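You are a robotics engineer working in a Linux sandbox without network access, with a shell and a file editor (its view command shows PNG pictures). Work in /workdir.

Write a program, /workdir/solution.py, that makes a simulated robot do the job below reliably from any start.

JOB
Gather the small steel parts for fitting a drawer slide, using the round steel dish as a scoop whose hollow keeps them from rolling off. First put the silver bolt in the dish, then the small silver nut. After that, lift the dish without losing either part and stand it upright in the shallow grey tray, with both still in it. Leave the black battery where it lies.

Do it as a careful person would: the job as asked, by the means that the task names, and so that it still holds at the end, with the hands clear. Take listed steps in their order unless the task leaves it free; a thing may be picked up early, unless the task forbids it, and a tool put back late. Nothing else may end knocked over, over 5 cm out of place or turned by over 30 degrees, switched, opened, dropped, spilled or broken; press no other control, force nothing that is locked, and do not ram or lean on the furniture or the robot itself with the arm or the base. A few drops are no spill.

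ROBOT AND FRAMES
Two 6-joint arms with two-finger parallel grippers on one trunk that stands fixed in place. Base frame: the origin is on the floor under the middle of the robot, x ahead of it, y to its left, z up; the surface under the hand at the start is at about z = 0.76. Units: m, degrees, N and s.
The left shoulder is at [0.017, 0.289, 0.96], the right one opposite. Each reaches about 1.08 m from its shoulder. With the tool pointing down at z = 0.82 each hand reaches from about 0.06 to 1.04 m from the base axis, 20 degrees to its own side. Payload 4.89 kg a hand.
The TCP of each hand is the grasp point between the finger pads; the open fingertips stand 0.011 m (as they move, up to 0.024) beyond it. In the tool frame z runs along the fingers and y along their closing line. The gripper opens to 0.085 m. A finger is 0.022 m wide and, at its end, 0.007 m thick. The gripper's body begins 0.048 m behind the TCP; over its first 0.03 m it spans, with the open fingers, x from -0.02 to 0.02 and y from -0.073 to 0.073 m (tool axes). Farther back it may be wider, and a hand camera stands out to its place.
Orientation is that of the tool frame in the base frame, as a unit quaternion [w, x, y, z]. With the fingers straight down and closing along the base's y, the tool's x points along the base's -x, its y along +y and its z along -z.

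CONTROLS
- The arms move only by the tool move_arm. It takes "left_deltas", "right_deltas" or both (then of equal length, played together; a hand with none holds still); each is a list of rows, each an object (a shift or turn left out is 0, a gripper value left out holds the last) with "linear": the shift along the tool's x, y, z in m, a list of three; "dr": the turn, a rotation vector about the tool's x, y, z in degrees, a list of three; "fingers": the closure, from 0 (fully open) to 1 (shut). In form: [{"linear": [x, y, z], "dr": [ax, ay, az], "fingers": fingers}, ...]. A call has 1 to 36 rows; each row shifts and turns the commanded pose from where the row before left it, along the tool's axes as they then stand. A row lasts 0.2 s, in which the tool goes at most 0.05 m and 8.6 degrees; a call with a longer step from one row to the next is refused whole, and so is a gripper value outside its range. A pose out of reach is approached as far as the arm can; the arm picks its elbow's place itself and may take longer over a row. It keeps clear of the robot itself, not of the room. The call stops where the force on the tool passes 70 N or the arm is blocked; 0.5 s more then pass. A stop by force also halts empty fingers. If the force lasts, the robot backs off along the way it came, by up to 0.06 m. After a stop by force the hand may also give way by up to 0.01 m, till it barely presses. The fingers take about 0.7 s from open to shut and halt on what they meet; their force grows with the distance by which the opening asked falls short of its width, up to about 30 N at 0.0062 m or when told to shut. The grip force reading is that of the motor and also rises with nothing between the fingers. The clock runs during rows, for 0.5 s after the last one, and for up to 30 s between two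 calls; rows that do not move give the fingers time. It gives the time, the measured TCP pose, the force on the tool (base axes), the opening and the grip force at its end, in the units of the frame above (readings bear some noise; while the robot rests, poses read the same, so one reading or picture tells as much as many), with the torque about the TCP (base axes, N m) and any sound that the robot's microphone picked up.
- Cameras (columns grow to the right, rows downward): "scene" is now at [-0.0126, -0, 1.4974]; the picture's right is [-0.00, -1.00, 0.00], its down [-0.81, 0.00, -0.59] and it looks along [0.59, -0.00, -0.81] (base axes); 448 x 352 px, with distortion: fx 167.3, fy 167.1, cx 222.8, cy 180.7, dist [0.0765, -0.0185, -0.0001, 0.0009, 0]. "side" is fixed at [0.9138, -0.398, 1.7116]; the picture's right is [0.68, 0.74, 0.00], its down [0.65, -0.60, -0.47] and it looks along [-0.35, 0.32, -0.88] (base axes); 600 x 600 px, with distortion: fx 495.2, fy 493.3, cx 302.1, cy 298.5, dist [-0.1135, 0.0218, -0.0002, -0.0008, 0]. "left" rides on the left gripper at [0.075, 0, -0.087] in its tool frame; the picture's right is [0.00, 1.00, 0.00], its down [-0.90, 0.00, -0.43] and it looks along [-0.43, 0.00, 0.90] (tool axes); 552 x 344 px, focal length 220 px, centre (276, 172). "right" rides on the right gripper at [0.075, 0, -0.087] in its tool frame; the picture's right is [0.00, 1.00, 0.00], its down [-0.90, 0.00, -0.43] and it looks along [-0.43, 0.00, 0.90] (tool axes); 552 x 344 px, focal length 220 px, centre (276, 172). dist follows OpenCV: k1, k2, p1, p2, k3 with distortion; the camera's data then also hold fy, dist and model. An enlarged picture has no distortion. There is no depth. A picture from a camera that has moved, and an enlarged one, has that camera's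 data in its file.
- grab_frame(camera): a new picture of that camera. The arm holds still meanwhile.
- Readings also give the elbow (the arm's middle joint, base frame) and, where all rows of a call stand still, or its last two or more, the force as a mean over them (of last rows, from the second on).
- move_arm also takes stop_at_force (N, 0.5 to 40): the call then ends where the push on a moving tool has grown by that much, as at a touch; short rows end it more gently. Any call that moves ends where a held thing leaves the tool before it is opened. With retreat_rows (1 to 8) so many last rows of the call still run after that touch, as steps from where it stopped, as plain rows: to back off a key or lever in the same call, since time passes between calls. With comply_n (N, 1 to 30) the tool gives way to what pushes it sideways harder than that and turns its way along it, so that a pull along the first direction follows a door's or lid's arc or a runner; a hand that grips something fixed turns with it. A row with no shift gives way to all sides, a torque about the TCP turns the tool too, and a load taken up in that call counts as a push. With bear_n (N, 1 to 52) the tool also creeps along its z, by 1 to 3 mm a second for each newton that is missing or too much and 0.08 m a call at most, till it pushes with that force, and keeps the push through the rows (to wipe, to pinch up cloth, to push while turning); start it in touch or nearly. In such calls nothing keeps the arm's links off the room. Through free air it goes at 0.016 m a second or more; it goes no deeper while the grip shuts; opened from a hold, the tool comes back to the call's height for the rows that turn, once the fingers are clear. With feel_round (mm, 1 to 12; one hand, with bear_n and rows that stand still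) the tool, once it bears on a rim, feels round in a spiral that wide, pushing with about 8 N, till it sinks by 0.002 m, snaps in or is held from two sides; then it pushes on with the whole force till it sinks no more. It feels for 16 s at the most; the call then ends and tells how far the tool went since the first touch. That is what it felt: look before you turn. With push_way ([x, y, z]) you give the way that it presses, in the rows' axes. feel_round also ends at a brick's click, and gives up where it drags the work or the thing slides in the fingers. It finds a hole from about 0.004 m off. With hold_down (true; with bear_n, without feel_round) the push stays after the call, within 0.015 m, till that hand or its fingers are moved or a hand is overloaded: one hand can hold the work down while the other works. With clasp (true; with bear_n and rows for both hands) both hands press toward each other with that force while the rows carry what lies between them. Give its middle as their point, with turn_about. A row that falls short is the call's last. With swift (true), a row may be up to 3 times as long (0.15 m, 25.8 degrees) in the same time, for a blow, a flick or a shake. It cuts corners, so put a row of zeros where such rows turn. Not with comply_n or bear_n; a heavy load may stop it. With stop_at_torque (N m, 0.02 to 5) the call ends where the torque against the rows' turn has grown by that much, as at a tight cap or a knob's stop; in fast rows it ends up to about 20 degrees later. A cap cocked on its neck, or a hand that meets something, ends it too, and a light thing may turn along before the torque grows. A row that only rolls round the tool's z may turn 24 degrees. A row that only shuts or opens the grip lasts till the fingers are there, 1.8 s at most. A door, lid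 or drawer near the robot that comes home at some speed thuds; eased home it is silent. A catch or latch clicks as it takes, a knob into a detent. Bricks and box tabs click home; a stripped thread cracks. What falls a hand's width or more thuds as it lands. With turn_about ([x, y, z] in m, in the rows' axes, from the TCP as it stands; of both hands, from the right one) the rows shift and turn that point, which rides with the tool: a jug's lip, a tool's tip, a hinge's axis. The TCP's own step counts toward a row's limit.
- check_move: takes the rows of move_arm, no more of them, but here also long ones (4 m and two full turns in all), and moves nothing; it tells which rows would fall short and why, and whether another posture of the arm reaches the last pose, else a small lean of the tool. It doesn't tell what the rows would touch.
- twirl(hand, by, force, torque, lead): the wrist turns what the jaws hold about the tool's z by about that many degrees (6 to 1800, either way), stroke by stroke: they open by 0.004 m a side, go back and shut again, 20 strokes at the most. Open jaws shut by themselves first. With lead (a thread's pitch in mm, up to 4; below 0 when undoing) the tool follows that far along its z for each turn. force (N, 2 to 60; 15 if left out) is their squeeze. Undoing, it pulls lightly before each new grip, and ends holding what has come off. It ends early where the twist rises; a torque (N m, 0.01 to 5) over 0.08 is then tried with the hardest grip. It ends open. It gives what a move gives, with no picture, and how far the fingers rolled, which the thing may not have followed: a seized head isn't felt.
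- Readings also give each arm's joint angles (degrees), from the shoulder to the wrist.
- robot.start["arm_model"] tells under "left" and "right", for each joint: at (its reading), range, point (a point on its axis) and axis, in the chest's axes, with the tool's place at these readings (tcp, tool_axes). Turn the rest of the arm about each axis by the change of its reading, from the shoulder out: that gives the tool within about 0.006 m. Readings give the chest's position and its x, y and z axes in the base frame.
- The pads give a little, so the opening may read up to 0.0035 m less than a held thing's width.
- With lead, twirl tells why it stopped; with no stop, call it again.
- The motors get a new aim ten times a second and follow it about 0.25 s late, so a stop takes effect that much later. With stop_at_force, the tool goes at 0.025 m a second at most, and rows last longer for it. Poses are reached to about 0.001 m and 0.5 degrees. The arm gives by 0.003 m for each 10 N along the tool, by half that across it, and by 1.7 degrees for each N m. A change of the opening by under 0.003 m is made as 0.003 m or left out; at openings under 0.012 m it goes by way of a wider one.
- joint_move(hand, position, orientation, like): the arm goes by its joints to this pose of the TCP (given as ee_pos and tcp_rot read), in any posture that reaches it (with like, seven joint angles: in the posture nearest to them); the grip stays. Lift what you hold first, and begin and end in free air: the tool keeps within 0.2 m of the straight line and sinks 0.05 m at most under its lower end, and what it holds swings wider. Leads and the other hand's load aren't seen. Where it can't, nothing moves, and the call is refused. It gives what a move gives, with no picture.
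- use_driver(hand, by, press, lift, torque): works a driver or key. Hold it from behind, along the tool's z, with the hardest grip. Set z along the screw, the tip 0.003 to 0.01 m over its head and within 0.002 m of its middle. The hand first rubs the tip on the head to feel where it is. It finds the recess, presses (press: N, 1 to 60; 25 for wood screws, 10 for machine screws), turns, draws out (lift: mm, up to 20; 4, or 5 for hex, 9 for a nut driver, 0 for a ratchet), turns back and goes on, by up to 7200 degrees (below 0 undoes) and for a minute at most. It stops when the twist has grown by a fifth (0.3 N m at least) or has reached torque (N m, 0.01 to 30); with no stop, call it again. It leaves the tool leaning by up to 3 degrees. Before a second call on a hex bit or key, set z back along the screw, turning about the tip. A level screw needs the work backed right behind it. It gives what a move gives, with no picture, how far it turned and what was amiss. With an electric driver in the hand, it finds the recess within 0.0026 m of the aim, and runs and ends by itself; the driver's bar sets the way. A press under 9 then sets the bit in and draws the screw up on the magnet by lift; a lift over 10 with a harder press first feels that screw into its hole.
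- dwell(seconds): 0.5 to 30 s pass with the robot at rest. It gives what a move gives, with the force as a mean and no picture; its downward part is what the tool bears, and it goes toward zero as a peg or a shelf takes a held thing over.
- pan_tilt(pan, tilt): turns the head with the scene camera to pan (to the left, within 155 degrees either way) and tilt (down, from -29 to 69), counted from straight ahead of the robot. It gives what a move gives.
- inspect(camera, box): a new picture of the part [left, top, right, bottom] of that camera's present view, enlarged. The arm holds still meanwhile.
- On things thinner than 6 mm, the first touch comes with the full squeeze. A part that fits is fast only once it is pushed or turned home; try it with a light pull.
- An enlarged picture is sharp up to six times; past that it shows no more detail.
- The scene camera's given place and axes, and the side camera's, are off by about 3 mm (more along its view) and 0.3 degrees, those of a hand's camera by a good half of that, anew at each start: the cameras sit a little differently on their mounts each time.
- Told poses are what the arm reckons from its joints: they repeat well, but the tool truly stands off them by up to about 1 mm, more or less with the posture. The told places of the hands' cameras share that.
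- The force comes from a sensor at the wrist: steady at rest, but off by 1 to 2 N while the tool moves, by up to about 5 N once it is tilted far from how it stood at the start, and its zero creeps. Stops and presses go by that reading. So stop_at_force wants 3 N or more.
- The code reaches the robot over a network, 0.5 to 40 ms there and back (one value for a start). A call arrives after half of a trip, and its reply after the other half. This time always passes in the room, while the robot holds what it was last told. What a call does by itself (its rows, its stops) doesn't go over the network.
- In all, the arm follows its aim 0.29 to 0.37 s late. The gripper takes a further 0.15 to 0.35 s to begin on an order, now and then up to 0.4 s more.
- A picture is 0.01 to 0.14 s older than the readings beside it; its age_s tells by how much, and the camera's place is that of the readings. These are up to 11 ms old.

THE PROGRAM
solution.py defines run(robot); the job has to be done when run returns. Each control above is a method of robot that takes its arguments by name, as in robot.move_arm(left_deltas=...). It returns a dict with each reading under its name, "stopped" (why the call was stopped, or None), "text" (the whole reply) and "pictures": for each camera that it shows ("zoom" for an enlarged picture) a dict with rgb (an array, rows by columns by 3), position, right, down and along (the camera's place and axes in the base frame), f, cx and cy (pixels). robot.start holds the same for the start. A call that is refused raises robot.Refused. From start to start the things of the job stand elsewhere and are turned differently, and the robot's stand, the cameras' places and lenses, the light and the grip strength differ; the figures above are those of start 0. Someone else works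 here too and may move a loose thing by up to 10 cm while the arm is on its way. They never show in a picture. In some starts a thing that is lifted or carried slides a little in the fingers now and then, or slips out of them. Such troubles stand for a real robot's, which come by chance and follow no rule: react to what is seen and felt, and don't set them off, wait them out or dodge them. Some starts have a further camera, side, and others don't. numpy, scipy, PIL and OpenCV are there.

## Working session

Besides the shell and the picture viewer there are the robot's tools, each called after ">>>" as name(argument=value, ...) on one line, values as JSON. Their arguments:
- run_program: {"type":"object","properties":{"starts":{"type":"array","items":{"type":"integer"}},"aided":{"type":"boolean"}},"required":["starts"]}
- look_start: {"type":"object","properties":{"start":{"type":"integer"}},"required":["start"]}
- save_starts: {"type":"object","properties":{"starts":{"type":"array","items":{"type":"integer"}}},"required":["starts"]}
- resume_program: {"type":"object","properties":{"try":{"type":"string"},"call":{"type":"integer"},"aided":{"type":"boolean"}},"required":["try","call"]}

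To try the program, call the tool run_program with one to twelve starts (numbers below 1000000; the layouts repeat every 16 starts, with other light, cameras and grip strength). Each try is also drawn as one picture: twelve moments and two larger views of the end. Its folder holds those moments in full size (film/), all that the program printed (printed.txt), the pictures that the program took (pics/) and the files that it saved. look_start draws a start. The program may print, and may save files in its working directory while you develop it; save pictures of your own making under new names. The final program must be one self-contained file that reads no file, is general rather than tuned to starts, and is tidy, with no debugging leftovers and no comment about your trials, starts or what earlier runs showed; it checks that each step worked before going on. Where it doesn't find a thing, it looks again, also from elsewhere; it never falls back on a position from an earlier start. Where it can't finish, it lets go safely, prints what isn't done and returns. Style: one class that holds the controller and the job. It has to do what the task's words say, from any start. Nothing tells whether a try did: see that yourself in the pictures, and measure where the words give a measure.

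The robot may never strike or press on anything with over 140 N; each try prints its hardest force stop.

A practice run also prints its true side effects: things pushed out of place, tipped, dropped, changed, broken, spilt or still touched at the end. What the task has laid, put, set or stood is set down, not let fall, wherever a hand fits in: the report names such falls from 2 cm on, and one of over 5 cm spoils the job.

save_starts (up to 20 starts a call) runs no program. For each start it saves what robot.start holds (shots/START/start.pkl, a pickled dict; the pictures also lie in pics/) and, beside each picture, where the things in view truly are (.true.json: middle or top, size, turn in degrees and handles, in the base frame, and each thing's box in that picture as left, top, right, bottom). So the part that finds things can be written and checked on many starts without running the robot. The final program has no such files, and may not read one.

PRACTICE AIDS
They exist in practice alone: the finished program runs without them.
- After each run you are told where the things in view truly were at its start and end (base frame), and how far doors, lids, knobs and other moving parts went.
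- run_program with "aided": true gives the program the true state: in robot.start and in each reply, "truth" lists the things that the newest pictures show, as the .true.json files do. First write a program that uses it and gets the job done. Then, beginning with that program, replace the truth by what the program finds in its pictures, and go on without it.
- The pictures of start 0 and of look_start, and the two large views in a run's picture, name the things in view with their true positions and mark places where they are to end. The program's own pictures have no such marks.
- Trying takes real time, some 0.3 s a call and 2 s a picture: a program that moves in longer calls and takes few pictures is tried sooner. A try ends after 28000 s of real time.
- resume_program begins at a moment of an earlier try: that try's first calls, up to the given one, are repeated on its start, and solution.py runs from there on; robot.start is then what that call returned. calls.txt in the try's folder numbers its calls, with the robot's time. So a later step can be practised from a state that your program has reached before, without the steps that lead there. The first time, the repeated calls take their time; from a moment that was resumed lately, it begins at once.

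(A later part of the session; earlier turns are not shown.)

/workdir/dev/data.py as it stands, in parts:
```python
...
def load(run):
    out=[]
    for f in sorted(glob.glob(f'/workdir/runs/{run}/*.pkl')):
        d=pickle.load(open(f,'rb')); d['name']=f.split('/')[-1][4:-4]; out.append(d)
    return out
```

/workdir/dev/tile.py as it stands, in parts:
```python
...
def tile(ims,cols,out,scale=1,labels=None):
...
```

View /workdir/v/a.png

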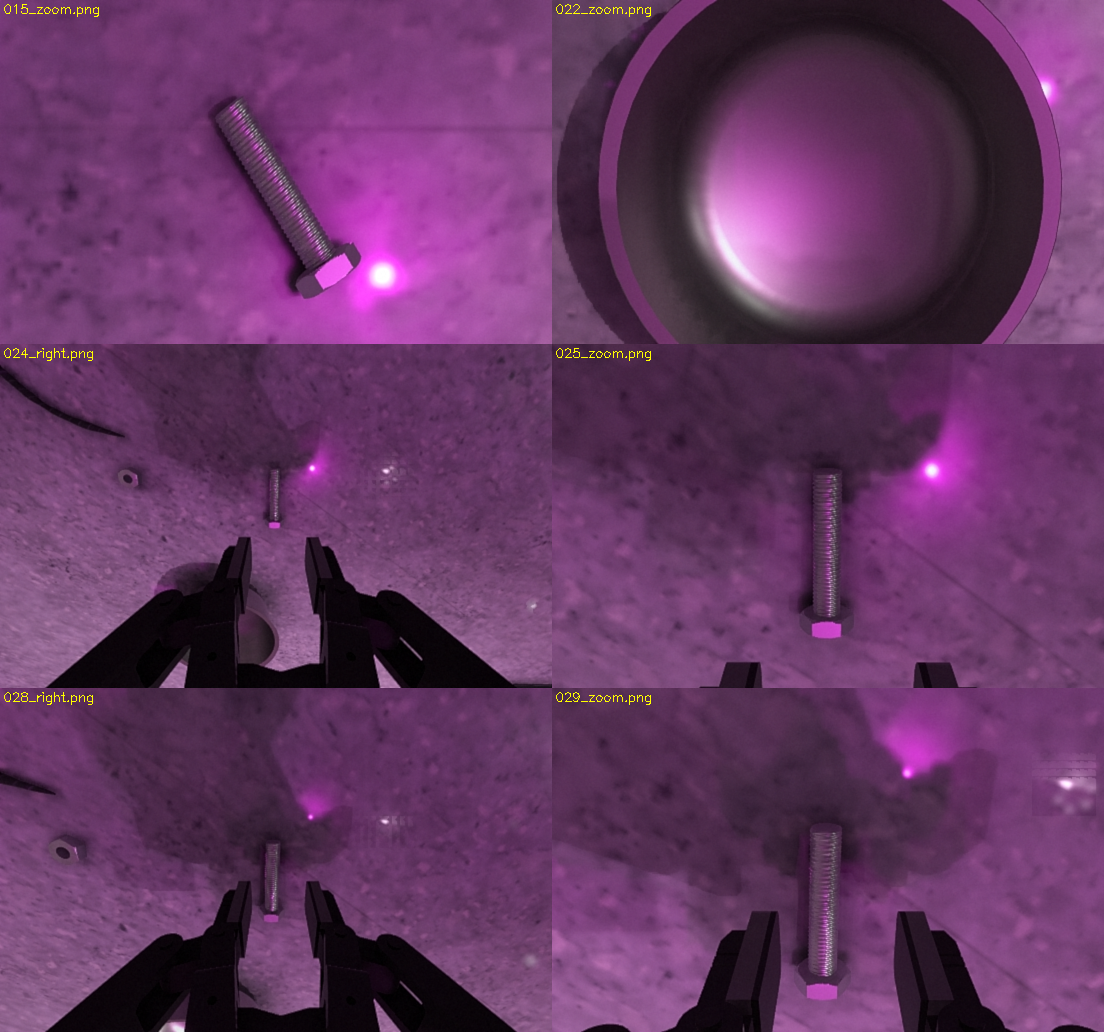

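```bash
cd /workdir && head -75 runs/008_start1/log.txt | cut -c1-200; grep -n "TRUE" runs/008_start1/log.txt
```

```text
> survey ()  t=0.0
  #1 t=3.5 l 14 rows [0.3604 0.5998 1.1198 0 -0 -0] w 0.0852 F [0.1, -0.1, 0.1] 
     TRUE bolt [0.55, -0.427, 0.769] -12.0 0
     TRUE steel dish [0.452, -0.134, 0.784] -84.0 0
     TRUE nut [0.79, -0.149, 0.764] 11.0 0
     TRUE battery [0.78, -0.199, 0.767] -90.0 0
  #2 t=5.2 r 5 rows [0.6202 -0.3000 1.0993 -0 -0 0] w 0.0852 F [0.4, -0.3, -0.1] 
  find_wall (pic#3)  -> ((0.4633,-0.6860), (0.0000,1.0000))
  > search ((dish, tray, bolt, nut), (0.6000,-0.2000)) {also:(battery)} t=5.2
    #4 t=7.8 r 5 rows [0.6481 -0.1107 1.0509 -0 -0 -0] w 0.0852 F [0.0, 0.1, -0.3] 
       TRUE bench tray [0.596, 0.168, 0.771] -71.0 0
    match (pic#5, dish, None, None, 0.760)  -> ((0.234, (1.0760,-0.2914), 0.216))
    match (pic#5, tray, None, None, 0.760)  -> ((0.606, (0.5974,0.1519), 108.996))
    match (pic#6, bolt) {count:3} -> ((0.107, (0.6859,-0.0325), 123.894), (0.104, (0.6717,-0.2414), 83.211), (0.096, (0.6568,-0.0868), 98.410))
    match (pic#6, nut) {count:3} -> ((0.321, (0.6045,-0.0476), 25.082), (0.139, (0.6321,-0.1279), 48.659), (0.134, (0.6009,-0.1048), 16.137))
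    match (pic#6, battery) {count:3} -> ((0.192, (0.6185,-0.1129), 124.122), (0.187, (0.6228,-0.0425), 200.942), (0.168, (0.6717,-0.1370), 353.407))
    match (pic#7, bolt) {count:3} -> ((0.266, (0.7734,-0.1959), 85.235), (0.173, (0.7773,-0.1620), 82.039), (0.128, (0.8338,-0.1315), 84.013))
    match (pic#7, nut) {count:3} -> ((0.659, (0.7852,-0.1482), 11.467), (0.305, (0.7741,-0.2175), 33.436), (0.257, (0.7775,-0.1984), -1.727))
    match (pic#8, nut, (0.7852,-0.1482), 0.030, 0.760)  -> ((0.549, (0.7853,-0.1482), 10.812))
    match (pic#7, battery) {count:3} -> ((0.630, (0.7750,-0.1988), 268.954), (0.238, (0.7944,-0.1452), 207.761), (0.205, (0.8392,-0.2427), 267.745))
    match (pic#9, battery, (0.7750,-0.1988), 0.030, 0.760)  -> ((0.644, (0.7751,-0.1985), 270.000))
    #10 t=11.5 r 6 rows [0.6495 -0.3281 1.0498 -0 -0 -0] w 0.0852 F [-0.1, 0.1, -0.3] 
    match (pic#11, dish, None, None, 0.760)  -> ((0.215, (1.1436,-0.2498), 0.378))
    match (pic#12, bolt) {count:3} -> ((0.687, (0.5563,-0.4270), 171.174), (0.120, (0.6718,-0.4622), 84.011), (0.119, (0.6946,-0.1963), 113.633))
    match (pic#13, bolt, (0.5563,-0.4270), 0.030, 0.760)  -> ((0.848, (0.5496,-0.4260), 170.018))
    match (pic#12, nut) {count:3} -> ((0.410, (0.6058,-0.2346), 27.912), (0.138, (0.5707,-0.4310), 33.898), (0.134, (0.6603,-0.3169), 42.903))
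    match (pic#14, nut, (0.6058,-0.2346), 0.030, 0.760)  -> ((0.439, (0.6057,-0.2347), 15.699))
    match (pic#15, nut) {count:3} -> ((0.271, (0.7742,-0.2168), 34.021), (0.185, (0.7354,-0.3768), 42.124), (0.181, (0.8168,-0.4091), 20.528))
    #16 t=14.1 r 7 rows [0.5178 -0.1115 1.0513 0 -0 0] w 0.0852 F [-0.3, -0.7, -0.6] 
    match (pic#17, dish, None, None, 0.760)  -> ((0.579, (0.4481,-0.1337), 0.289))
    match (pic#18, nut) {count:3} -> ((0.325, (0.4933,-0.0475), 32.276), (0.155, (0.5123,0.0362), 31.159), (0.137, (0.4241,-0.0834), 30.236))
    #19 t=16.2 r 6 rows [0.5182 -0.3303 1.0496 -0 0 0] w 0.0852 F [0.1, 0.4, -0.2] 
    match (pic#21, nut) {count:3} -> ((0.374, (0.4927,-0.2370), 18.145), (0.126, (0.5230,-0.4247), 32.545), (0.115, (0.5504,-0.2353), 46.814))
    #22 t=18.5 r 7 rows [0.3886 -0.1088 1.0494 -0 -0 0] w 0.0852 F [0.4, -0.6, 0.1] 
    match (pic#24, nut) {count:3} -> ((0.341, (0.2770,-0.0734), 46.091), (0.160, (0.3865,-0.2556), 39.766), (0.144, (0.3990,-0.1353), 33.079))
    #25 t=20.4 r 6 rows [0.3895 -0.3305 1.0495 -0 0 -0] w 0.0852 F [-0.4, 0.2, -0.1] 
    match (pic#27, nut) {count:3} -> ((0.332, (0.2772,-0.2208), 14.358), (0.175, (0.3503,-0.4576), 17.849), (0.163, (0.3978,-0.2103), 28.228))
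    #28 t=24.8 r 13 rows [0.8466 -0.1091 1.0505 -0 -0 -12] w 0.0852 F [0.0, 0.0, -0.1] 
    match (pic#30, nut) {count:3} -> ((0.449, (0.7867,-0.1492), 13.218), (0.170, (0.9577,0.0050), 12.231), (0.157, (0.9546,-0.2236), 16.940))
    match (pic#31, nut, (0.7867,-0.1492), 0.030, 0.760)  -> ((0.737, (0.7866,-0.1492), 11.873))
> look_into_dish ()  t=24.8
  > look_at (dish, 0)  t=24.8
    #32 t=27.5 r 10 rows [0.4896 -0.1358 0.9493 0 0 -1] w 0.0852 F [0.1, 0.2, 0.0] 
    match (pic#33, dish, (0.4481,-0.1337), 0.150, 0.760)  -> ((0.627, (0.4476,-0.1345), 0.272))
  < look_at pic#33
  match (pic#34, bolt, (0.4476,-0.1345), 0.045, 0.764)  -> ((0.268, (0.4519,-0.1766), 2.841))
  match (pic#34, nut, (0.4476,-0.1345), 0.045, 0.764)  -> ((0.226, (0.4485,-0.1416), 32.862))
> pick (bolt)  t=27.5
  #35 t=30.8 r 8 rows [0.5494 -0.4248 0.8793 -10 -0 1] w 0.0317 F [-0.2, -0.1, -0.1] 
  match (pic#37, bolt, (0.5496,-0.4260), 0.030, 0.760)  -> ((0.513, (0.5505,-0.4262), 170.904))
  #38 t=32.1 r 2 rows [0.5508 -0.4256 0.8116 -9 -0 -0] w 0.0317 F [-0.1, 0.1, 0.4] 
     TRUE bolt [0.507, -0.476, 0.769] -14.0 0
  match (pic#40, bolt, (0.5505,-0.4262), 0.030, 0.760)  -> ((0.146, (0.5787,-0.4078), 90.757))
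  > search ((bolt), (0.5505,-0.4262))  t=32.1
    #41 t=34.2 r 7 rows [0.5186 -0.3312 1.0505 0 0 0] w 0.0852 F [0.3, -0.1, 0.0] 
       TRUE bolt [0.498, -0.487, 0.769] -11.0 0
    match (pic#43, bolt) {count:3} -> ((0.188, (0.4670,-0.2086), 23.861), (0.166, (0.4314,-0.2109), 166.888), (0.136, (0.4223,-0.4376), 44.688))
    match (pic#44, bolt) {count:3} -> ((0.151, (0.6334,-0.2605), 111.630), (0.133, (0.6648,-0.2176), 118.513), (0.129, (0.6533,-0.4581), 102.371))
    #45 t=36.3 r 6 rows [0.5188 -0.5500 1.0513 0 0 0] w 0.0852 F [0.4, 0.3, -0.1] 
    match (pic#47, bolt) {count:3} -> ((0.624, (0.4972,-0.4873), 169.909), (0.624, (0.4973,-0.4873), 169.865), (0.115, (0.5399,-0.6946), 3.806))
    match (pic#48, bolt, (0.4972,-0.4873), 0.030, 0.760)  -> ((0.655, (0.4967,-0.4873), 170.203))
  #49 t=38.5 r 7 rows [0.4976 -0.4882 0.8120 -10 -0 -0] w 0.0319 F [0.2, 0.1, 0.1] 
  match (pic#51, bolt, (0.4967,-0.4873), 0.030, 0.760)  -> ((0.349, (0.4979,-0.4861), 172.281))
  > search ((bolt), (0.4967,-0.4873))  t=38.5
    #52 t=40.7 r 7 rows [0.5183 -0.5498 1.0500 0 -0 -0] w 0.0847 F [0.3, -0.4, -0.6] 
    match (pic#54, bolt) {count:3} -> ((0.566, (0.4976,-0.4870), 169.499), (0.566, (0.4968,-0.4868), 169.685), (0.140, (0.5254,-0.6938), 4.991))
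    match (pic#55, bolt, (0.4976,-0.4870), 0.030, 0.760)  -> ((0.628, (0.4964,-0.4871), 169.998))
  #56 t=42.9 r 7 rows [0.4969 -0.4869 0.8120 -10 0 0] w 0.0319 F [0.4, -0.2, 0.0] 
  match (pic#58, bolt, (0.4964,-0.4871), 0.030, 0.760)  -> ((0.344, (0.4972,-0.4857), 172.084))
  > search ((bolt), (0.4964,-0.4871))  t=42.9
    #59 t=45.2 r 7 rows [0.5186 -0.5506 1.0496 -0 0 -0] w 0.0852 F [0.4, -0.1, -0.4] 
    match (pic#61, bolt) {count:3} -> ((0.598, (0.4972,-0.4871), 169.831), (0.598, (0.4963,-0.4869), 169.726), (0.126, (0.5225,-0.6942), 4.609))
    match (pic#62, bolt, (0.4972,-0.4871), 0.030, 0.760)  -> ((0.657, (0.4965,-0.4873), 170.116))
  #63 t=47.4 r 7 rows [0.4960 -0.4869 0.8124 -10 0 0] w 0.0324 F [0.1, -0.5, 0.2] 
  match (pic#65, bolt, (0.4965,-0.4873), 0.030, 0.760)  -> ((0.332, (0.4927,-0.4852), 171.508))
3:     TRUE bolt [0.55, -0.427, 0.769] -12.0 0
4:     TRUE steel dish [0.452, -0.134, 0.784] -84.0 0
5:     TRUE nut [0.79, -0.149, 0.764] 11.0 0
6:     TRUE battery [0.78, -0.199, 0.767] -90.0 0
11:       TRUE bench tray [0.596, 0.168, 0.771] -71.0 0
52:     TRUE bolt [0.507, -0.476, 0.769] -14.0 0
56:       TRUE bolt [0.498, -0.487, 0.769] -11.0 0
```

```bash
cd /workdir && cat runs/008_start13/log.txt | cut -c1-190 | grep -v "count:3"
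```

```text
> survey ()  t=0.0
  #1 t=4.1 l 17 rows [0.3598 0.6008 1.1209 0 -0 -0] w 0.0853 F [0.2, -0.3, 0.4] 
     TRUE bolt [0.631, -0.49, 0.769] -175.0 0
     TRUE steel dish [0.462, -0.406, 0.784] -41.0 0
     TRUE nut [0.633, -0.359, 0.764] 142.0 0
  #2 t=7.4 r 9 rows [0.6193 -0.3007 1.1003 0 0 0] w 0.0853 F [-0.6, 0.0, 1.1] 
     TRUE battery [0.68, -0.196, 0.767] -90.0 0
  find_wall (pic#3)  -> ((0.4642,-0.6440), (0.0000,1.0000))
  > search ((dish, tray, bolt, nut), (0.6000,-0.2000)) {also:(battery)} t=7.4
    #4 t=9.2 r 5 rows [0.6483 -0.1096 1.0497 -0 -0 0] w 0.0853 F [-1.0, 0.0, 0.4] 
       TRUE bench tray [0.629, 0.082, 0.771] 41.0 0
    match (pic#5, dish, None, None, 0.760)  -> ((0.228, (1.1288,0.0852), 0.085))
    match (pic#5, tray, None, None, 0.760)  -> ((0.738, (0.6346,0.0688), 40.693))
    match (pic#7, battery, (0.6806,-0.2001), 0.030, 0.760)  -> ((0.749, (0.6804,-0.1998), 270.000))
    #9 t=12.7 r 6 rows [0.6502 -0.3296 1.0496 0 0 -0] w 0.0853 F [-0.8, 0.2, -0.1] 
    match (pic#10, dish, None, None, 0.760)  -> ((0.209, (1.1996,-0.4202), 0.949))
    match (pic#12, nut, (0.6331,-0.3615), 0.030, 0.760)  -> ((0.754, (0.6331,-0.3614), 21.284))
    #14 t=15.2 r 7 rows [0.5190 -0.1098 1.0506 0 0 -0] w 0.0853 F [-0.2, 0.1, 0.7] 
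    match (pic#15, dish, None, None, 0.760)  -> ((0.512, (0.4610,-0.4064), 0.205))
    #17 t=17.3 r 6 rows [0.5180 -0.3303 1.0498 -0 0 -0] w 0.0853 F [0.3, 0.8, 0.7] 
    #20 t=19.7 r 7 rows [0.3890 -0.1092 1.0497 0 -0 0] w 0.0853 F [-0.4, -0.8, 0.5] 
    #23 t=21.7 r 6 rows [0.3883 -0.3299 1.0500 -0 0 -0] w 0.0853 F [-0.4, 0.0, 0.7] 
    #26 t=25.3 r 13 rows [0.8476 -0.1113 1.0463 -0 -0 -12] w 0.0853 F [-0.1, -0.4, 0.6] 
    #30 t=27.8 r 8 rows [0.9101 -0.3904 1.0441 -0 12 0] w 0.0853 F [-1.4, -0.6, 1.3] 
    #33 t=32.5 r 15 rows [0.6477 0.1094 1.0495 0 0 -0] w 0.0853 F [-0.4, 0.0, 0.6] 
    #37 t=35.1 r 4 rows [0.5177 0.1111 1.0502 0 0 -0] w 0.0853 F [-0.5, 0.1, 0.6] 
    #40 t=39.1 r 16 rows [0.6467 -0.4906 1.0434 -0 -12 0] w 0.0853 F [-0.8, 0.0, -0.3] 
    match (pic#43, bolt, (0.6284,-0.4927), 0.030, 0.760)  -> ((0.747, (0.6284,-0.4926), 5.984))
> look_into_dish ()  t=39.1
  > look_at (dish, 0)  t=39.1
    #44 t=41.0 r 5 rows [0.5022 -0.4068 0.9503 -0 -1 -0] w 0.0853 F [-0.2, -0.3, 0.0] 
    match (pic#45, dish, (0.4610,-0.4064), 0.150, 0.760)  -> ((0.659, (0.4607,-0.4087), 0.008))
  < look_at pic#45
  match (pic#46, bolt, (0.4607,-0.4087), 0.045, 0.764)  -> ((0.274, (0.4687,-0.4518), 5.847))
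  match (pic#46, nut, (0.4607,-0.4087), 0.045, 0.764)  -> ((0.102, (0.4488,-0.4417), 19.426))
> pick (bolt)  t=41.0
  #47 t=42.8 r 5 rows [0.6286 -0.4918 0.8796 6 1 0] w 0.0323 F [-0.9, -0.4, -0.2] 
  match (pic#49, bolt, (0.6284,-0.4926), 0.030, 0.760)  -> ((0.728, (0.6276,-0.4931), 6.826))
  #50 t=44.0 r 2 rows [0.6277 -0.4931 0.8112 7 -0 -0] w 0.0323 F [-0.5, -0.7, 0.0] 
  match (pic#52, bolt, (0.6276,-0.4931), 0.030, 0.760)  -> ((0.489, (0.6284,-0.4925), 6.797))
  #53 t=44.9 r 1 rows [0.6281 -0.4922 0.8051 7 0 0] w 0.0323 F [-0.7, -0.7, 0.4] 
  #54 t=46.1 r 2 rows [0.6287 -0.4934 0.7918 7 -0 -0] w 0.0323 F [-0.7, -0.2, 0.7] 
  #55 t=47.9 r 6 rows [0.6283 -0.4927 0.7834 7 -0 -0] w 0.0323 F [-0.3, -0.1, 1.3] stopped in row 6 (right hand): the force on the tool changed by as much as 
  #56 t=48.7 r 1 rows [0.6285 -0.4927 0.7845 7 -0 -0] w 0.0323 F [-0.7, 0.1, 0.6] 
  #57 t=50.2 r 1 rows [0.6284 -0.4928 0.7845 7 0 -0] w 0.0097 F [-1.0, 0.4, 0.4] 
     TRUE bolt [0.631, -0.491, 0.769] -174.0 1
< pick True
> bring_over_dish (bolt)  t=50.2
  detour ((0.6284,-0.4928), (0.4616,-0.4156), 0.070)  -> None
  #58 t=52.0 r 11 rows [0.5546 -0.4582 0.8460 7 0 -0] w 0.0 F [-1.5, -0.4, 0.4] stopped in row 7 (right hand): the held thing left the tool; the commanded 
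     TRUE bolt [0.517, -0.523, 0.765] 105.0 172
  #59 t=53.1 r 2 rows [0.5548 -0.4582 0.8795 7 0 -0] w 0.0 F [-0.9, 0.5, 0.2] 
< bring_over_dish False
> look_into_dish ()  t=53.1
  > look_at (dish, 0)  t=53.1
    #60 t=54.3 r 3 rows [0.5009 -0.4086 0.9517 -0 -0 -0] w 0.0853 F [-0.3, -0.8, 0.4] 
    match (pic#61, dish, (0.4607,-0.4087), 0.150, 0.760)  -> ((0.680, (0.4606,-0.4086), 0.777))
  < look_at pic#61
  match (pic#62, bolt, (0.4606,-0.4086), 0.045, 0.764)  -> ((0.242, (0.4689,-0.4518), 4.612))
  match (pic#62, nut, (0.4606,-0.4086), 0.045, 0.764)  -> ((0.106, (0.4499,-0.4421), 46.607))
> pick (bolt)  t=54.3
  #63 t=56.4 r 3 rows [0.5631 -0.4576 0.8795 7 0 -0] w 0.0315 F [-1.3, -0.3, 0.1] 
  match (pic#65, bolt, (0.5546,-0.4582), 0.030, 0.760)  -> ((0.091, (0.5187,-0.4548), 143.663))
  > search ((bolt), (0.5546,-0.4582))  t=56.4
    #66 t=58.2 r 5 rows [0.5188 -0.4889 1.0446 0 -12 0] w 0.0853 F [-0.3, 0.3, 0.1] 
    match (pic#69, bolt, (0.5176,-0.5232), 0.030, 0.760)  -> ((0.922, (0.5174,-0.5223), 103.603))
  #70 t=61.5 r 12 rows [0.5159 -0.5150 0.8792 -76 -0 0] w 0.0319 F [-1.2, -0.8, 0.9] 
  match (pic#72, bolt, (0.5174,-0.5223), 0.030, 0.760)  -> ((0.846, (0.5174,-0.5204), 103.082))
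  #73 t=62.7 r 2 rows [0.5176 -0.5195 0.8120 -77 -0 0] w 0.0319 F [-1.3, -0.4, 0.9] 
  match (pic#75, bolt, (0.5174,-0.5204), 0.030, 0.760)  -> ((0.636, (0.5171,-0.5195), 103.955))
  #76 t=63.6 r 1 rows [0.5175 -0.5201 0.8050 -76 0 -0] w 0.0319 F [-1.5, 0.3, 0.5] 
  #77 t=64.8 r 2 rows [0.5167 -0.5199 0.7915 -76 0 0] w 0.0319 F [0.1, -0.4, 0.4] 
  #78 t=66.5 r 6 rows [0.5176 -0.5197 0.7835 -76 -0 0] w 0.0319 F [-1.2, 0.6, 1.3] stopped in row 6 (right hand): the force on the tool changed by as much as 
  #79 t=67.4 r 1 rows [0.5174 -0.5196 0.7845 -76 -0 0] w 0.0319 F [-1.7, 0.2, 0.3] 
  #80 t=68.8 r 1 rows [0.5175 -0.5196 0.7845 -76 -0 0] w 0.0097 F [-1.7, 0.0, 0.2] 
< pick True
> bring_over_dish (bolt)  t=68.8
  detour ((0.5175,-0.5196), (0.4538,-0.4103), 0.070)  -> None
  #81 t=71.3 r 9 rows [0.4538 -0.4110 0.8456 -76 0 -0] w 0.0097 F [-0.7, -1.2, -0.5] 
     TRUE bolt [0.454, -0.415, 0.826] 105.0 172
  match (pic#82, dish, (0.4606,-0.4086), 0.120, 0.760)  -> ((0.390, (0.4612,-0.4053), 0.912))
  #83 t=72.8 r 4 rows [0.4534 -0.4098 0.8059 -76 -0 -0] w 0.0097 F [-0.4, 0.8, 0.5] 
     TRUE bolt [0.453, -0.414, 0.787] 105.0 172
  #84 t=75.0 r 8 rows [0.4538 -0.4105 0.7887 -76 0 -0] w 0.0097 F [-1.1, -0.2, 0.8] stopped in row 8 (right hand): the force on the tool changed by as much as 
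     TRUE bolt [0.454, -0.414, 0.769] 105.0 172
  #85 t=76.2 r 1 rows [0.4538 -0.4105 0.7887 -76 0 -0] w 0.0181 F [-1.3, -0.3, 0.6] 
  #86 t=77.9 r 5 rows [0.4537 -0.4105 0.8801 -76 0 0] w 0.0181 F [-1.1, -0.1, 0.1] 
< bring_over_dish True
> look_into_dish ()  t=77.9
  > look_at (dish, 0)  t=77.9
    #87 t=80.5 r 10 rows [0.5019 -0.4053 0.9510 0 -0 0] w 0.0853 F [-0.8, -0.7, -0.1] 
    match (pic#88, dish, (0.4612,-0.4053), 0.150, 0.760)  -> ((0.674, (0.4610,-0.4085), 0.937))
  < look_at pic#88
  match (pic#89, bolt, (0.4610,-0.4085), 0.045, 0.764)  -> ((0.823, (0.4524,-0.4133), 103.308))
  match (pic#89, nut, (0.4610,-0.4085), 0.045, 0.764)  -> ((0.219, (0.4596,-0.4414), 23.458))
> pick (nut)  t=80.5
  #90 t=83.0 r 4 rows [0.6331 -0.3619 0.8811 21 0 0] w 0.0315 F [-0.9, 0.1, 0.1] 
  match (pic#92, nut, (0.6331,-0.3614), 0.030, 0.760)  -> ((0.693, (0.6334,-0.3615), 21.156))
  #93 t=84.2 r 2 rows [0.6332 -0.3618 0.8111 22 -0 0] w 0.0315 F [-0.9, 0.3, 0.9] 
  match (pic#95, nut, (0.6334,-0.3615), 0.030, 0.760)  -> ((0.559, (0.6338,-0.3614), 21.953))
  > search ((nut), (0.6334,-0.3615))  t=84.2
    #96 t=87.2 r 7 rows [0.6491 -0.3298 1.0505 -0 0 -0] w 0.0853 F [-0.8, -0.3, -0.4] 
    match (pic#99, nut, (0.6334,-0.3619), 0.030, 0.760)  -> ((0.753, (0.6334,-0.3618), 21.511))
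  #100 t=89.4 r 7 rows [0.6320 -0.3622 0.8114 21 -0 0] w 0.0323 F [-1.1, -0.2, 0.5] 
  match (pic#102, nut, (0.6334,-0.3618), 0.030, 0.760)  -> ((0.562, (0.6335,-0.3611), 22.007))
  #103 t=90.4 r 1 rows [0.6345 -0.3614 0.8053 22 0 -0] w 0.0323 F [-1.0, 0.3, 0.1] 
  #104 t=91.5 r 2 rows [0.6334 -0.3607 0.7920 22 -0 0] w 0.0323 F [-0.2, 0.0, 1.2] 
  #105 t=93.3 r 6 rows [0.6332 -0.3609 0.7836 22 0 0] w 0.0323 F [-0.6, 0.3, 1.2] stopped in row 6 (right hand): the force on the tool changed by as much as 
  #106 t=94.2 r 1 rows [0.6336 -0.3611 0.7846 22 0 0] w 0.0323 F [-1.1, 0.6, 0.7] 
  #107 t=95.6 r 1 rows [0.6335 -0.3611 0.7846 22 0 0] w 0.016 F [-1.1, 0.5, 0.7] 
     TRUE nut [0.633, -0.36, 0.764] 142.0 0
< pick True
> bring_over_dish (nut)  t=95.6
  detour ((0.6335,-0.3611), (0.4768,-0.4067), 0.070)  -> None
  #108 t=98.3 r 10 rows [0.4763 -0.4070 0.8452 7 -0 -0] w 0.016 F [-1.3, -0.4, 0.5] 
     TRUE nut [0.477, -0.407, 0.825] 127.0 0
     TRUE nut [0.477, -0.407, 0.825] 127.0 1
  match (pic#109, dish, (0.4610,-0.4085), 0.120, 0.760)  -> ((0.572, (0.4601,-0.4083), 0.585))
  #110 t=99.8 r 4 rows [0.4772 -0.4070 0.8057 7 -0 0] w 0.016 F [-0.8, -0.6, 0.5] 
     TRUE nut [0.477, -0.406, 0.785] 127.0 0
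  #111 t=102.0 r 8 rows [0.4772 -0.4059 0.7884 7 0 -0] w 0.016 F [-0.4, -0.7, 0.6] stopped in row 8 (right hand): the force on the tool changed by as much as 
     TRUE nut [0.477, -0.405, 0.768] 127.0 0
  #112 t=103.2 r 1 rows [0.4771 -0.4059 0.7884 6 0 -0] w 0.0244 F [-0.1, -0.6, 0.6] 
     TRUE nut [0.477, -0.405, 0.768] 126.0 0
  #113 t=104.9 r 5 rows [0.4772 -0.4069 0.8802 6 0 -0] w 0.0244 F [-1.4, 0.4, -0.5] 
< bring_over_dish True
> look_into_dish ()  t=104.9
  > look_at (dish, 0)  t=104.9
    #114 t=106.6 r 2 rows [0.5005 -0.4079 0.9508 0 -0 0] w 0.0853 F [-0.5, -0.4, -0.3] 
    match (pic#115, dish, (0.4601,-0.4083), 0.150, 0.760)  -> ((0.673, (0.4608,-0.4087), 0.456))
  < look_at pic#115
  match (pic#116, bolt, (0.4608,-0.4087), 0.045, 0.764)  -> ((0.814, (0.4524,-0.4130), 103.675))
  match (pic#116, nut, (0.4608,-0.4087), 0.045, 0.764)  -> ((0.813, (0.4773,-0.4077), 7.125))
> dish_stands_in_tray ()  t=106.6
< dish_stands_in_tray False
> carry_dish ()  t=106.6
  > look_at (tray)  t=106.6
    #117 t=110.0 r 13 rows [0.6604 0.0692 1.0692 0 -0 -0] w 0.0853 F [-1.0, -0.7, -0.3] 
    match (pic#118, tray, (0.6346,0.0688), 0.150, 0.760)  -> ((0.750, (0.6290,0.0803), 40.766))
  < look_at pic#118
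  plan_dish_carry ()  -> (right, (60, -1), (0, -1))
  #119 t=114.0 r 16 rows [0.5298 -0.4482 0.8532 60 12 20] w 0.026 F [-1.0, -0.7, 1.2] 
  match (pic#120, dish, (0.4608,-0.4087), 0.120, 0.760)  -> ((0.521, (0.4641,-0.4123), 0.637))
  plan_dish_carry ()  -> (right, (60, -1), (0, -1))
  #121 t=114.9 r 1 rows [0.5347 -0.4524 0.8555 60 12 20] w 0.026 F [-0.8, 0.0, 1.2] 
  match (pic#122, dish, (0.4641,-0.4123), 0.120, 0.760)  -> ((0.546, (0.4643,-0.4121), 0.793))
  #123 t=118.4 r 14 rows [0.5163 -0.4423 0.8048 60 11 20] w 0.026 F [-0.1, -1.3, 1.7] 
  #124 t=119.9 r 1 rows [0.5166 -0.4424 0.8050 60 11 20] w 0.0067 F [0.6, -0.9, 2.4] 
     TRUE bolt [0.456, -0.417, 0.77] 106.0 173
     TRUE steel dish [0.464, -0.409, 0.785] -40.0 1
     TRUE nut [0.479, -0.408, 0.769] 127.0 1
  detour ((0.5166,-0.4424), (0.6290,0.0204), 0.150)  -> (0.5347,-0.1644)
  #125 t=125.9 r 27 rows [0.6286 0.0211 0.8395 0 23 0] w 0.0057 F [-1.5, -0.5, -0.2] 
     TRUE bolt [0.619, 0.087, 0.797] 42.0 172
     TRUE steel dish [0.63, 0.084, 0.813] -103.0 1
     TRUE nut [0.638, 0.07, 0.796] 63.0 1
     TRUE steel dish [0.63, 0.084, 0.812] -103.0 1
  match (pic#126, tray, (0.6290,0.0803), 0.120, 0.760)  -> ((0.242, (0.7014,0.1401), 84.403))
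  #127 t=129.0 r 13 rows [0.6289 0.0201 0.8138 -1 24 -0] w 0.0057 F [0.1, -0.3, 2.5] stopped in row 12 (right hand): the force on the tool changed by as much as
     TRUE bolt [0.62, 0.087, 0.773] 41.0 173
     TRUE steel dish [0.631, 0.083, 0.788] -104.0 1
     TRUE nut [0.639, 0.07, 0.771] 63.0 1
  #128 t=130.2 r 1 rows [0.6287 0.0202 0.8138 -0 23 -0] w 0.026 F [-0.1, -1.1, 1.7] 
     TRUE bolt [0.62, 0.087, 0.772] 41.0 172
     TRUE steel dish [0.631, 0.083, 0.787] -104.0 0
     TRUE nut [0.638, 0.07, 0.771] 62.0 0
  #129 t=131.7 r 4 rows [0.6283 -0.0077 0.8798 -0 23 -0] w 0.026 F [-1.0, -1.1, 1.1] 
> look_into_dish ()  t=131.7
  > look_at (dish, 0)  t=131.7
    #130 t=133.1 r 4 rows [0.6699 0.0806 0.9519 0 0 0] w 0.0853 F [-0.3, -0.6, 0.2] 
    match (pic#131, dish, (0.6290,0.0803), 0.150, 0.763)  -> ((0.834, (0.6302,0.0814), 0.985))
  < look_at pic#131
  match (pic#132, bolt, (0.6302,0.0814), 0.045, 0.767)  -> ((0.782, (0.6229,0.0881), 41.214))
  match (pic#132, nut, (0.6302,0.0814), 0.045, 0.767)  -> ((0.633, (0.6386,0.0677), 3.334))
> dish_stands_in_tray ()  t=133.1
  > look_at (tray)  t=133.1
    #133 t=134.7 r 3 rows [0.6550 0.0800 1.0702 0 0 0] w 0.0853 F [-0.4, -0.2, 0.4] 
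    match (pic#134, tray, (0.6290,0.0803), 0.150, 0.760)  -> ((0.708, (0.6291,0.0797), 40.890))
  < look_at pic#134
< dish_stands_in_tray True
> let_go ()  t=134.7
#135 t=138.2 r 14 rows [0.3575 -0.3579 1.1503 -0 -0 -0] w 0.0853 F [-0.1, 0.2, 0.4] 
cpu 3.958583646
```

```bash
cd /workdir && grep -n "TRUE\|left the tool\|> bring\|< bring" runs/008_start6/log.txt | cut -c1-200 | head -30; grep "match.*nut.*0.030" runs/008_start6/log.txt | head -14 | cut -c1-150; grep -n "TRUE\|left the" runs/004_start6/printed.txt | head
```

```text
3:     TRUE bolt [0.581, -0.152, 0.769] 107.0 0
4:     TRUE steel dish [0.383, -0.012, 0.784] 153.0 0
5:     TRUE nut [0.781, -0.186, 0.764] -11.0 0
6:     TRUE bench tray [0.488, 0.415, 0.771] 177.0 0
7:     TRUE battery [0.769, 0.02, 0.767] -90.0 0
64:     TRUE bolt [0.582, -0.152, 0.769] 108.0 3
66:> bring_over_dish (bolt)  t=43.6
68:  #48 t=44.9 r 14 rows [0.5671 -0.1396 0.8453 -71 0 0] w 0.0 F [0.4, 0.0, 0.2] stopped in row 4 (right hand): the held thing left the tool; the commanded 
69:     TRUE bolt [0.559, -0.149, 0.766] 119.0 119
71:< bring_over_dish False
91:     TRUE bolt [0.561, -0.148, 0.766] 120.0 120
93:> bring_over_dish (bolt)  t=58.8
95:  #67 t=60.5 r 13 rows [0.5150 -0.1112 0.8457 -64 0 0] w 0.0 F [0.4, -0.4, 0.3] stopped in row 6 (right hand): the held thing left the tool; the commanded 
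96:     TRUE bolt [0.544, -0.096, 0.769] 115.0 0
98:< bring_over_dish False
118:     TRUE bolt [0.546, -0.096, 0.769] 115.0 3
120:> bring_over_dish (bolt)  t=75.8
123:     TRUE bolt [0.379, -0.017, 0.829] 115.0 3
126:     TRUE bolt [0.379, -0.016, 0.789] 115.0 3
128:     TRUE bolt [0.38, -0.016, 0.773] 115.0 3
130:     TRUE bolt [0.379, -0.017, 0.773] 115.0 0
132:< bring_over_dish True
    match (pic#8, nut, (0.5960,-0.0329), 0.030, 0.760)  -> ((0.431, (0.5960,-0.0330), 42.593))
    match (pic#10, nut, (0.7858,-0.1860), 0.030, 0.760)  -> ((0.500, (0.7857,-0.1859), 48.715))
    match (pic#15, nut, (0.5952,-0.2209), 0.030, 0.760)  -> ((0.461, (0.5952,-0.2208), 41.891))
    match (pic#17, nut, (0.7852,-0.1843), 0.030, 0.760)  -> ((0.665, (0.7852,-0.1840), 49.119))
  match (pic#97, nut, (0.7852,-0.1840), 0.030, 0.760)  -> ((0.603, (0.7837,-0.1857), 48.706))
  match (pic#100, nut, (0.7837,-0.1857), 0.030, 0.760)  -> ((0.344, (0.7840,-0.1856), 46.849))
    match (pic#104, nut, (0.7845,-0.1861), 0.030, 0.760)  -> ((0.545, (0.7846,-0.1860), 48.184))
    match (pic#106, nut, (0.7845,-0.1863), 0.030, 0.760)  -> ((0.548, (0.7845,-0.1861), 48.884))
    match (pic#110, nut, (0.7839,-0.1849), 0.030, 0.760)  -> ((0.772, (0.7839,-0.1847), 49.705))
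  match (pic#113, nut, (0.7839,-0.1847), 0.030, 0.760)  -> ((0.336, (0.7841,-0.1860), 47.728))
    match (pic#117, nut, (0.7844,-0.1859), 0.030, 0.760)  -> ((0.546, (0.7845,-0.1860), 48.958))
    match (pic#119, nut, (0.7845,-0.1862), 0.030, 0.760)  -> ((0.546, (0.7846,-0.1860), 48.595))
    match (pic#123, nut, (0.7841,-0.1849), 0.030, 0.760)  -> ((0.769, (0.7842,-0.1846), 49.278))
  match (pic#126, nut, (0.7842,-0.1846), 0.030, 0.760)  -> ((0.388, (0.7838,-0.1857), 49.394))
7:go right [ 0.581 -0.152  0.85 ] err [-0.8  0.6 -0.2] [0.07 0.09 0.09] stopped in row 4 (right hand): the held thing left the tool; the commanded pose is now the measured one [-0.2, 0.2, -0.4] 0.0 []
32:go right [0.383 0.006 0.85 ] err [ 2.977e+02 -1.441e+02  1.000e-01] [ -0.26   0.09 -75.75] stopped in row 4 (right hand): the held thing left the tool; the commanded pose is now the measured one [0.4, 0.0, 0.3] 0.0 []
```

```bash
cd /workdir && cat > dev/rp.py <<'E'
"""pictures of a run by the wrapper's call number"""
import glob, json, re, numpy as np, sys
from PIL import Image
def files(run):
    fs = [f for f in sorted(glob.glob(f'/workdir/runs/{run}/pics/*.png'), key=lambda f: int(f.split('/')[-1].split('_')[0])) if not f.split('/')[-1].startswith('000_')]
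    calls = [l.split() for l in open(f'/workdir/runs/{run}/calls.txt')]
    ns = [int(c[0]) for c in calls if c[3] in ('grab_frame', 'inspect')]
    return dict(zip(ns, fs))
def pic(f):
    p = json.load(open(f[:-4] + '.json')); p['rgb'] = np.array(Image.open(f).convert('RGB'))
    for k in ('position', 'right', 'down', 'along'): p[k] = np.array(p[k])
    return p
if __name__ == '__main__':
    from tile import tile
    ims, labels = [], []
    for a in sys.argv[3:]:
        if '_' in a: run = a; F = files(run); continue
        ims.append(pic(F[int(a)])['rgb']); labels.append(f'{run} #{a}')
    tile(ims, int(sys.argv[1]), '/workdir/v/a.png', float(sys.argv[2]), labels)
E
python3 dev/rp.py 3 0.9 008_start6 10 17 97 100 110 113 008_start13 82 120 126
```

```text
(no output)
```

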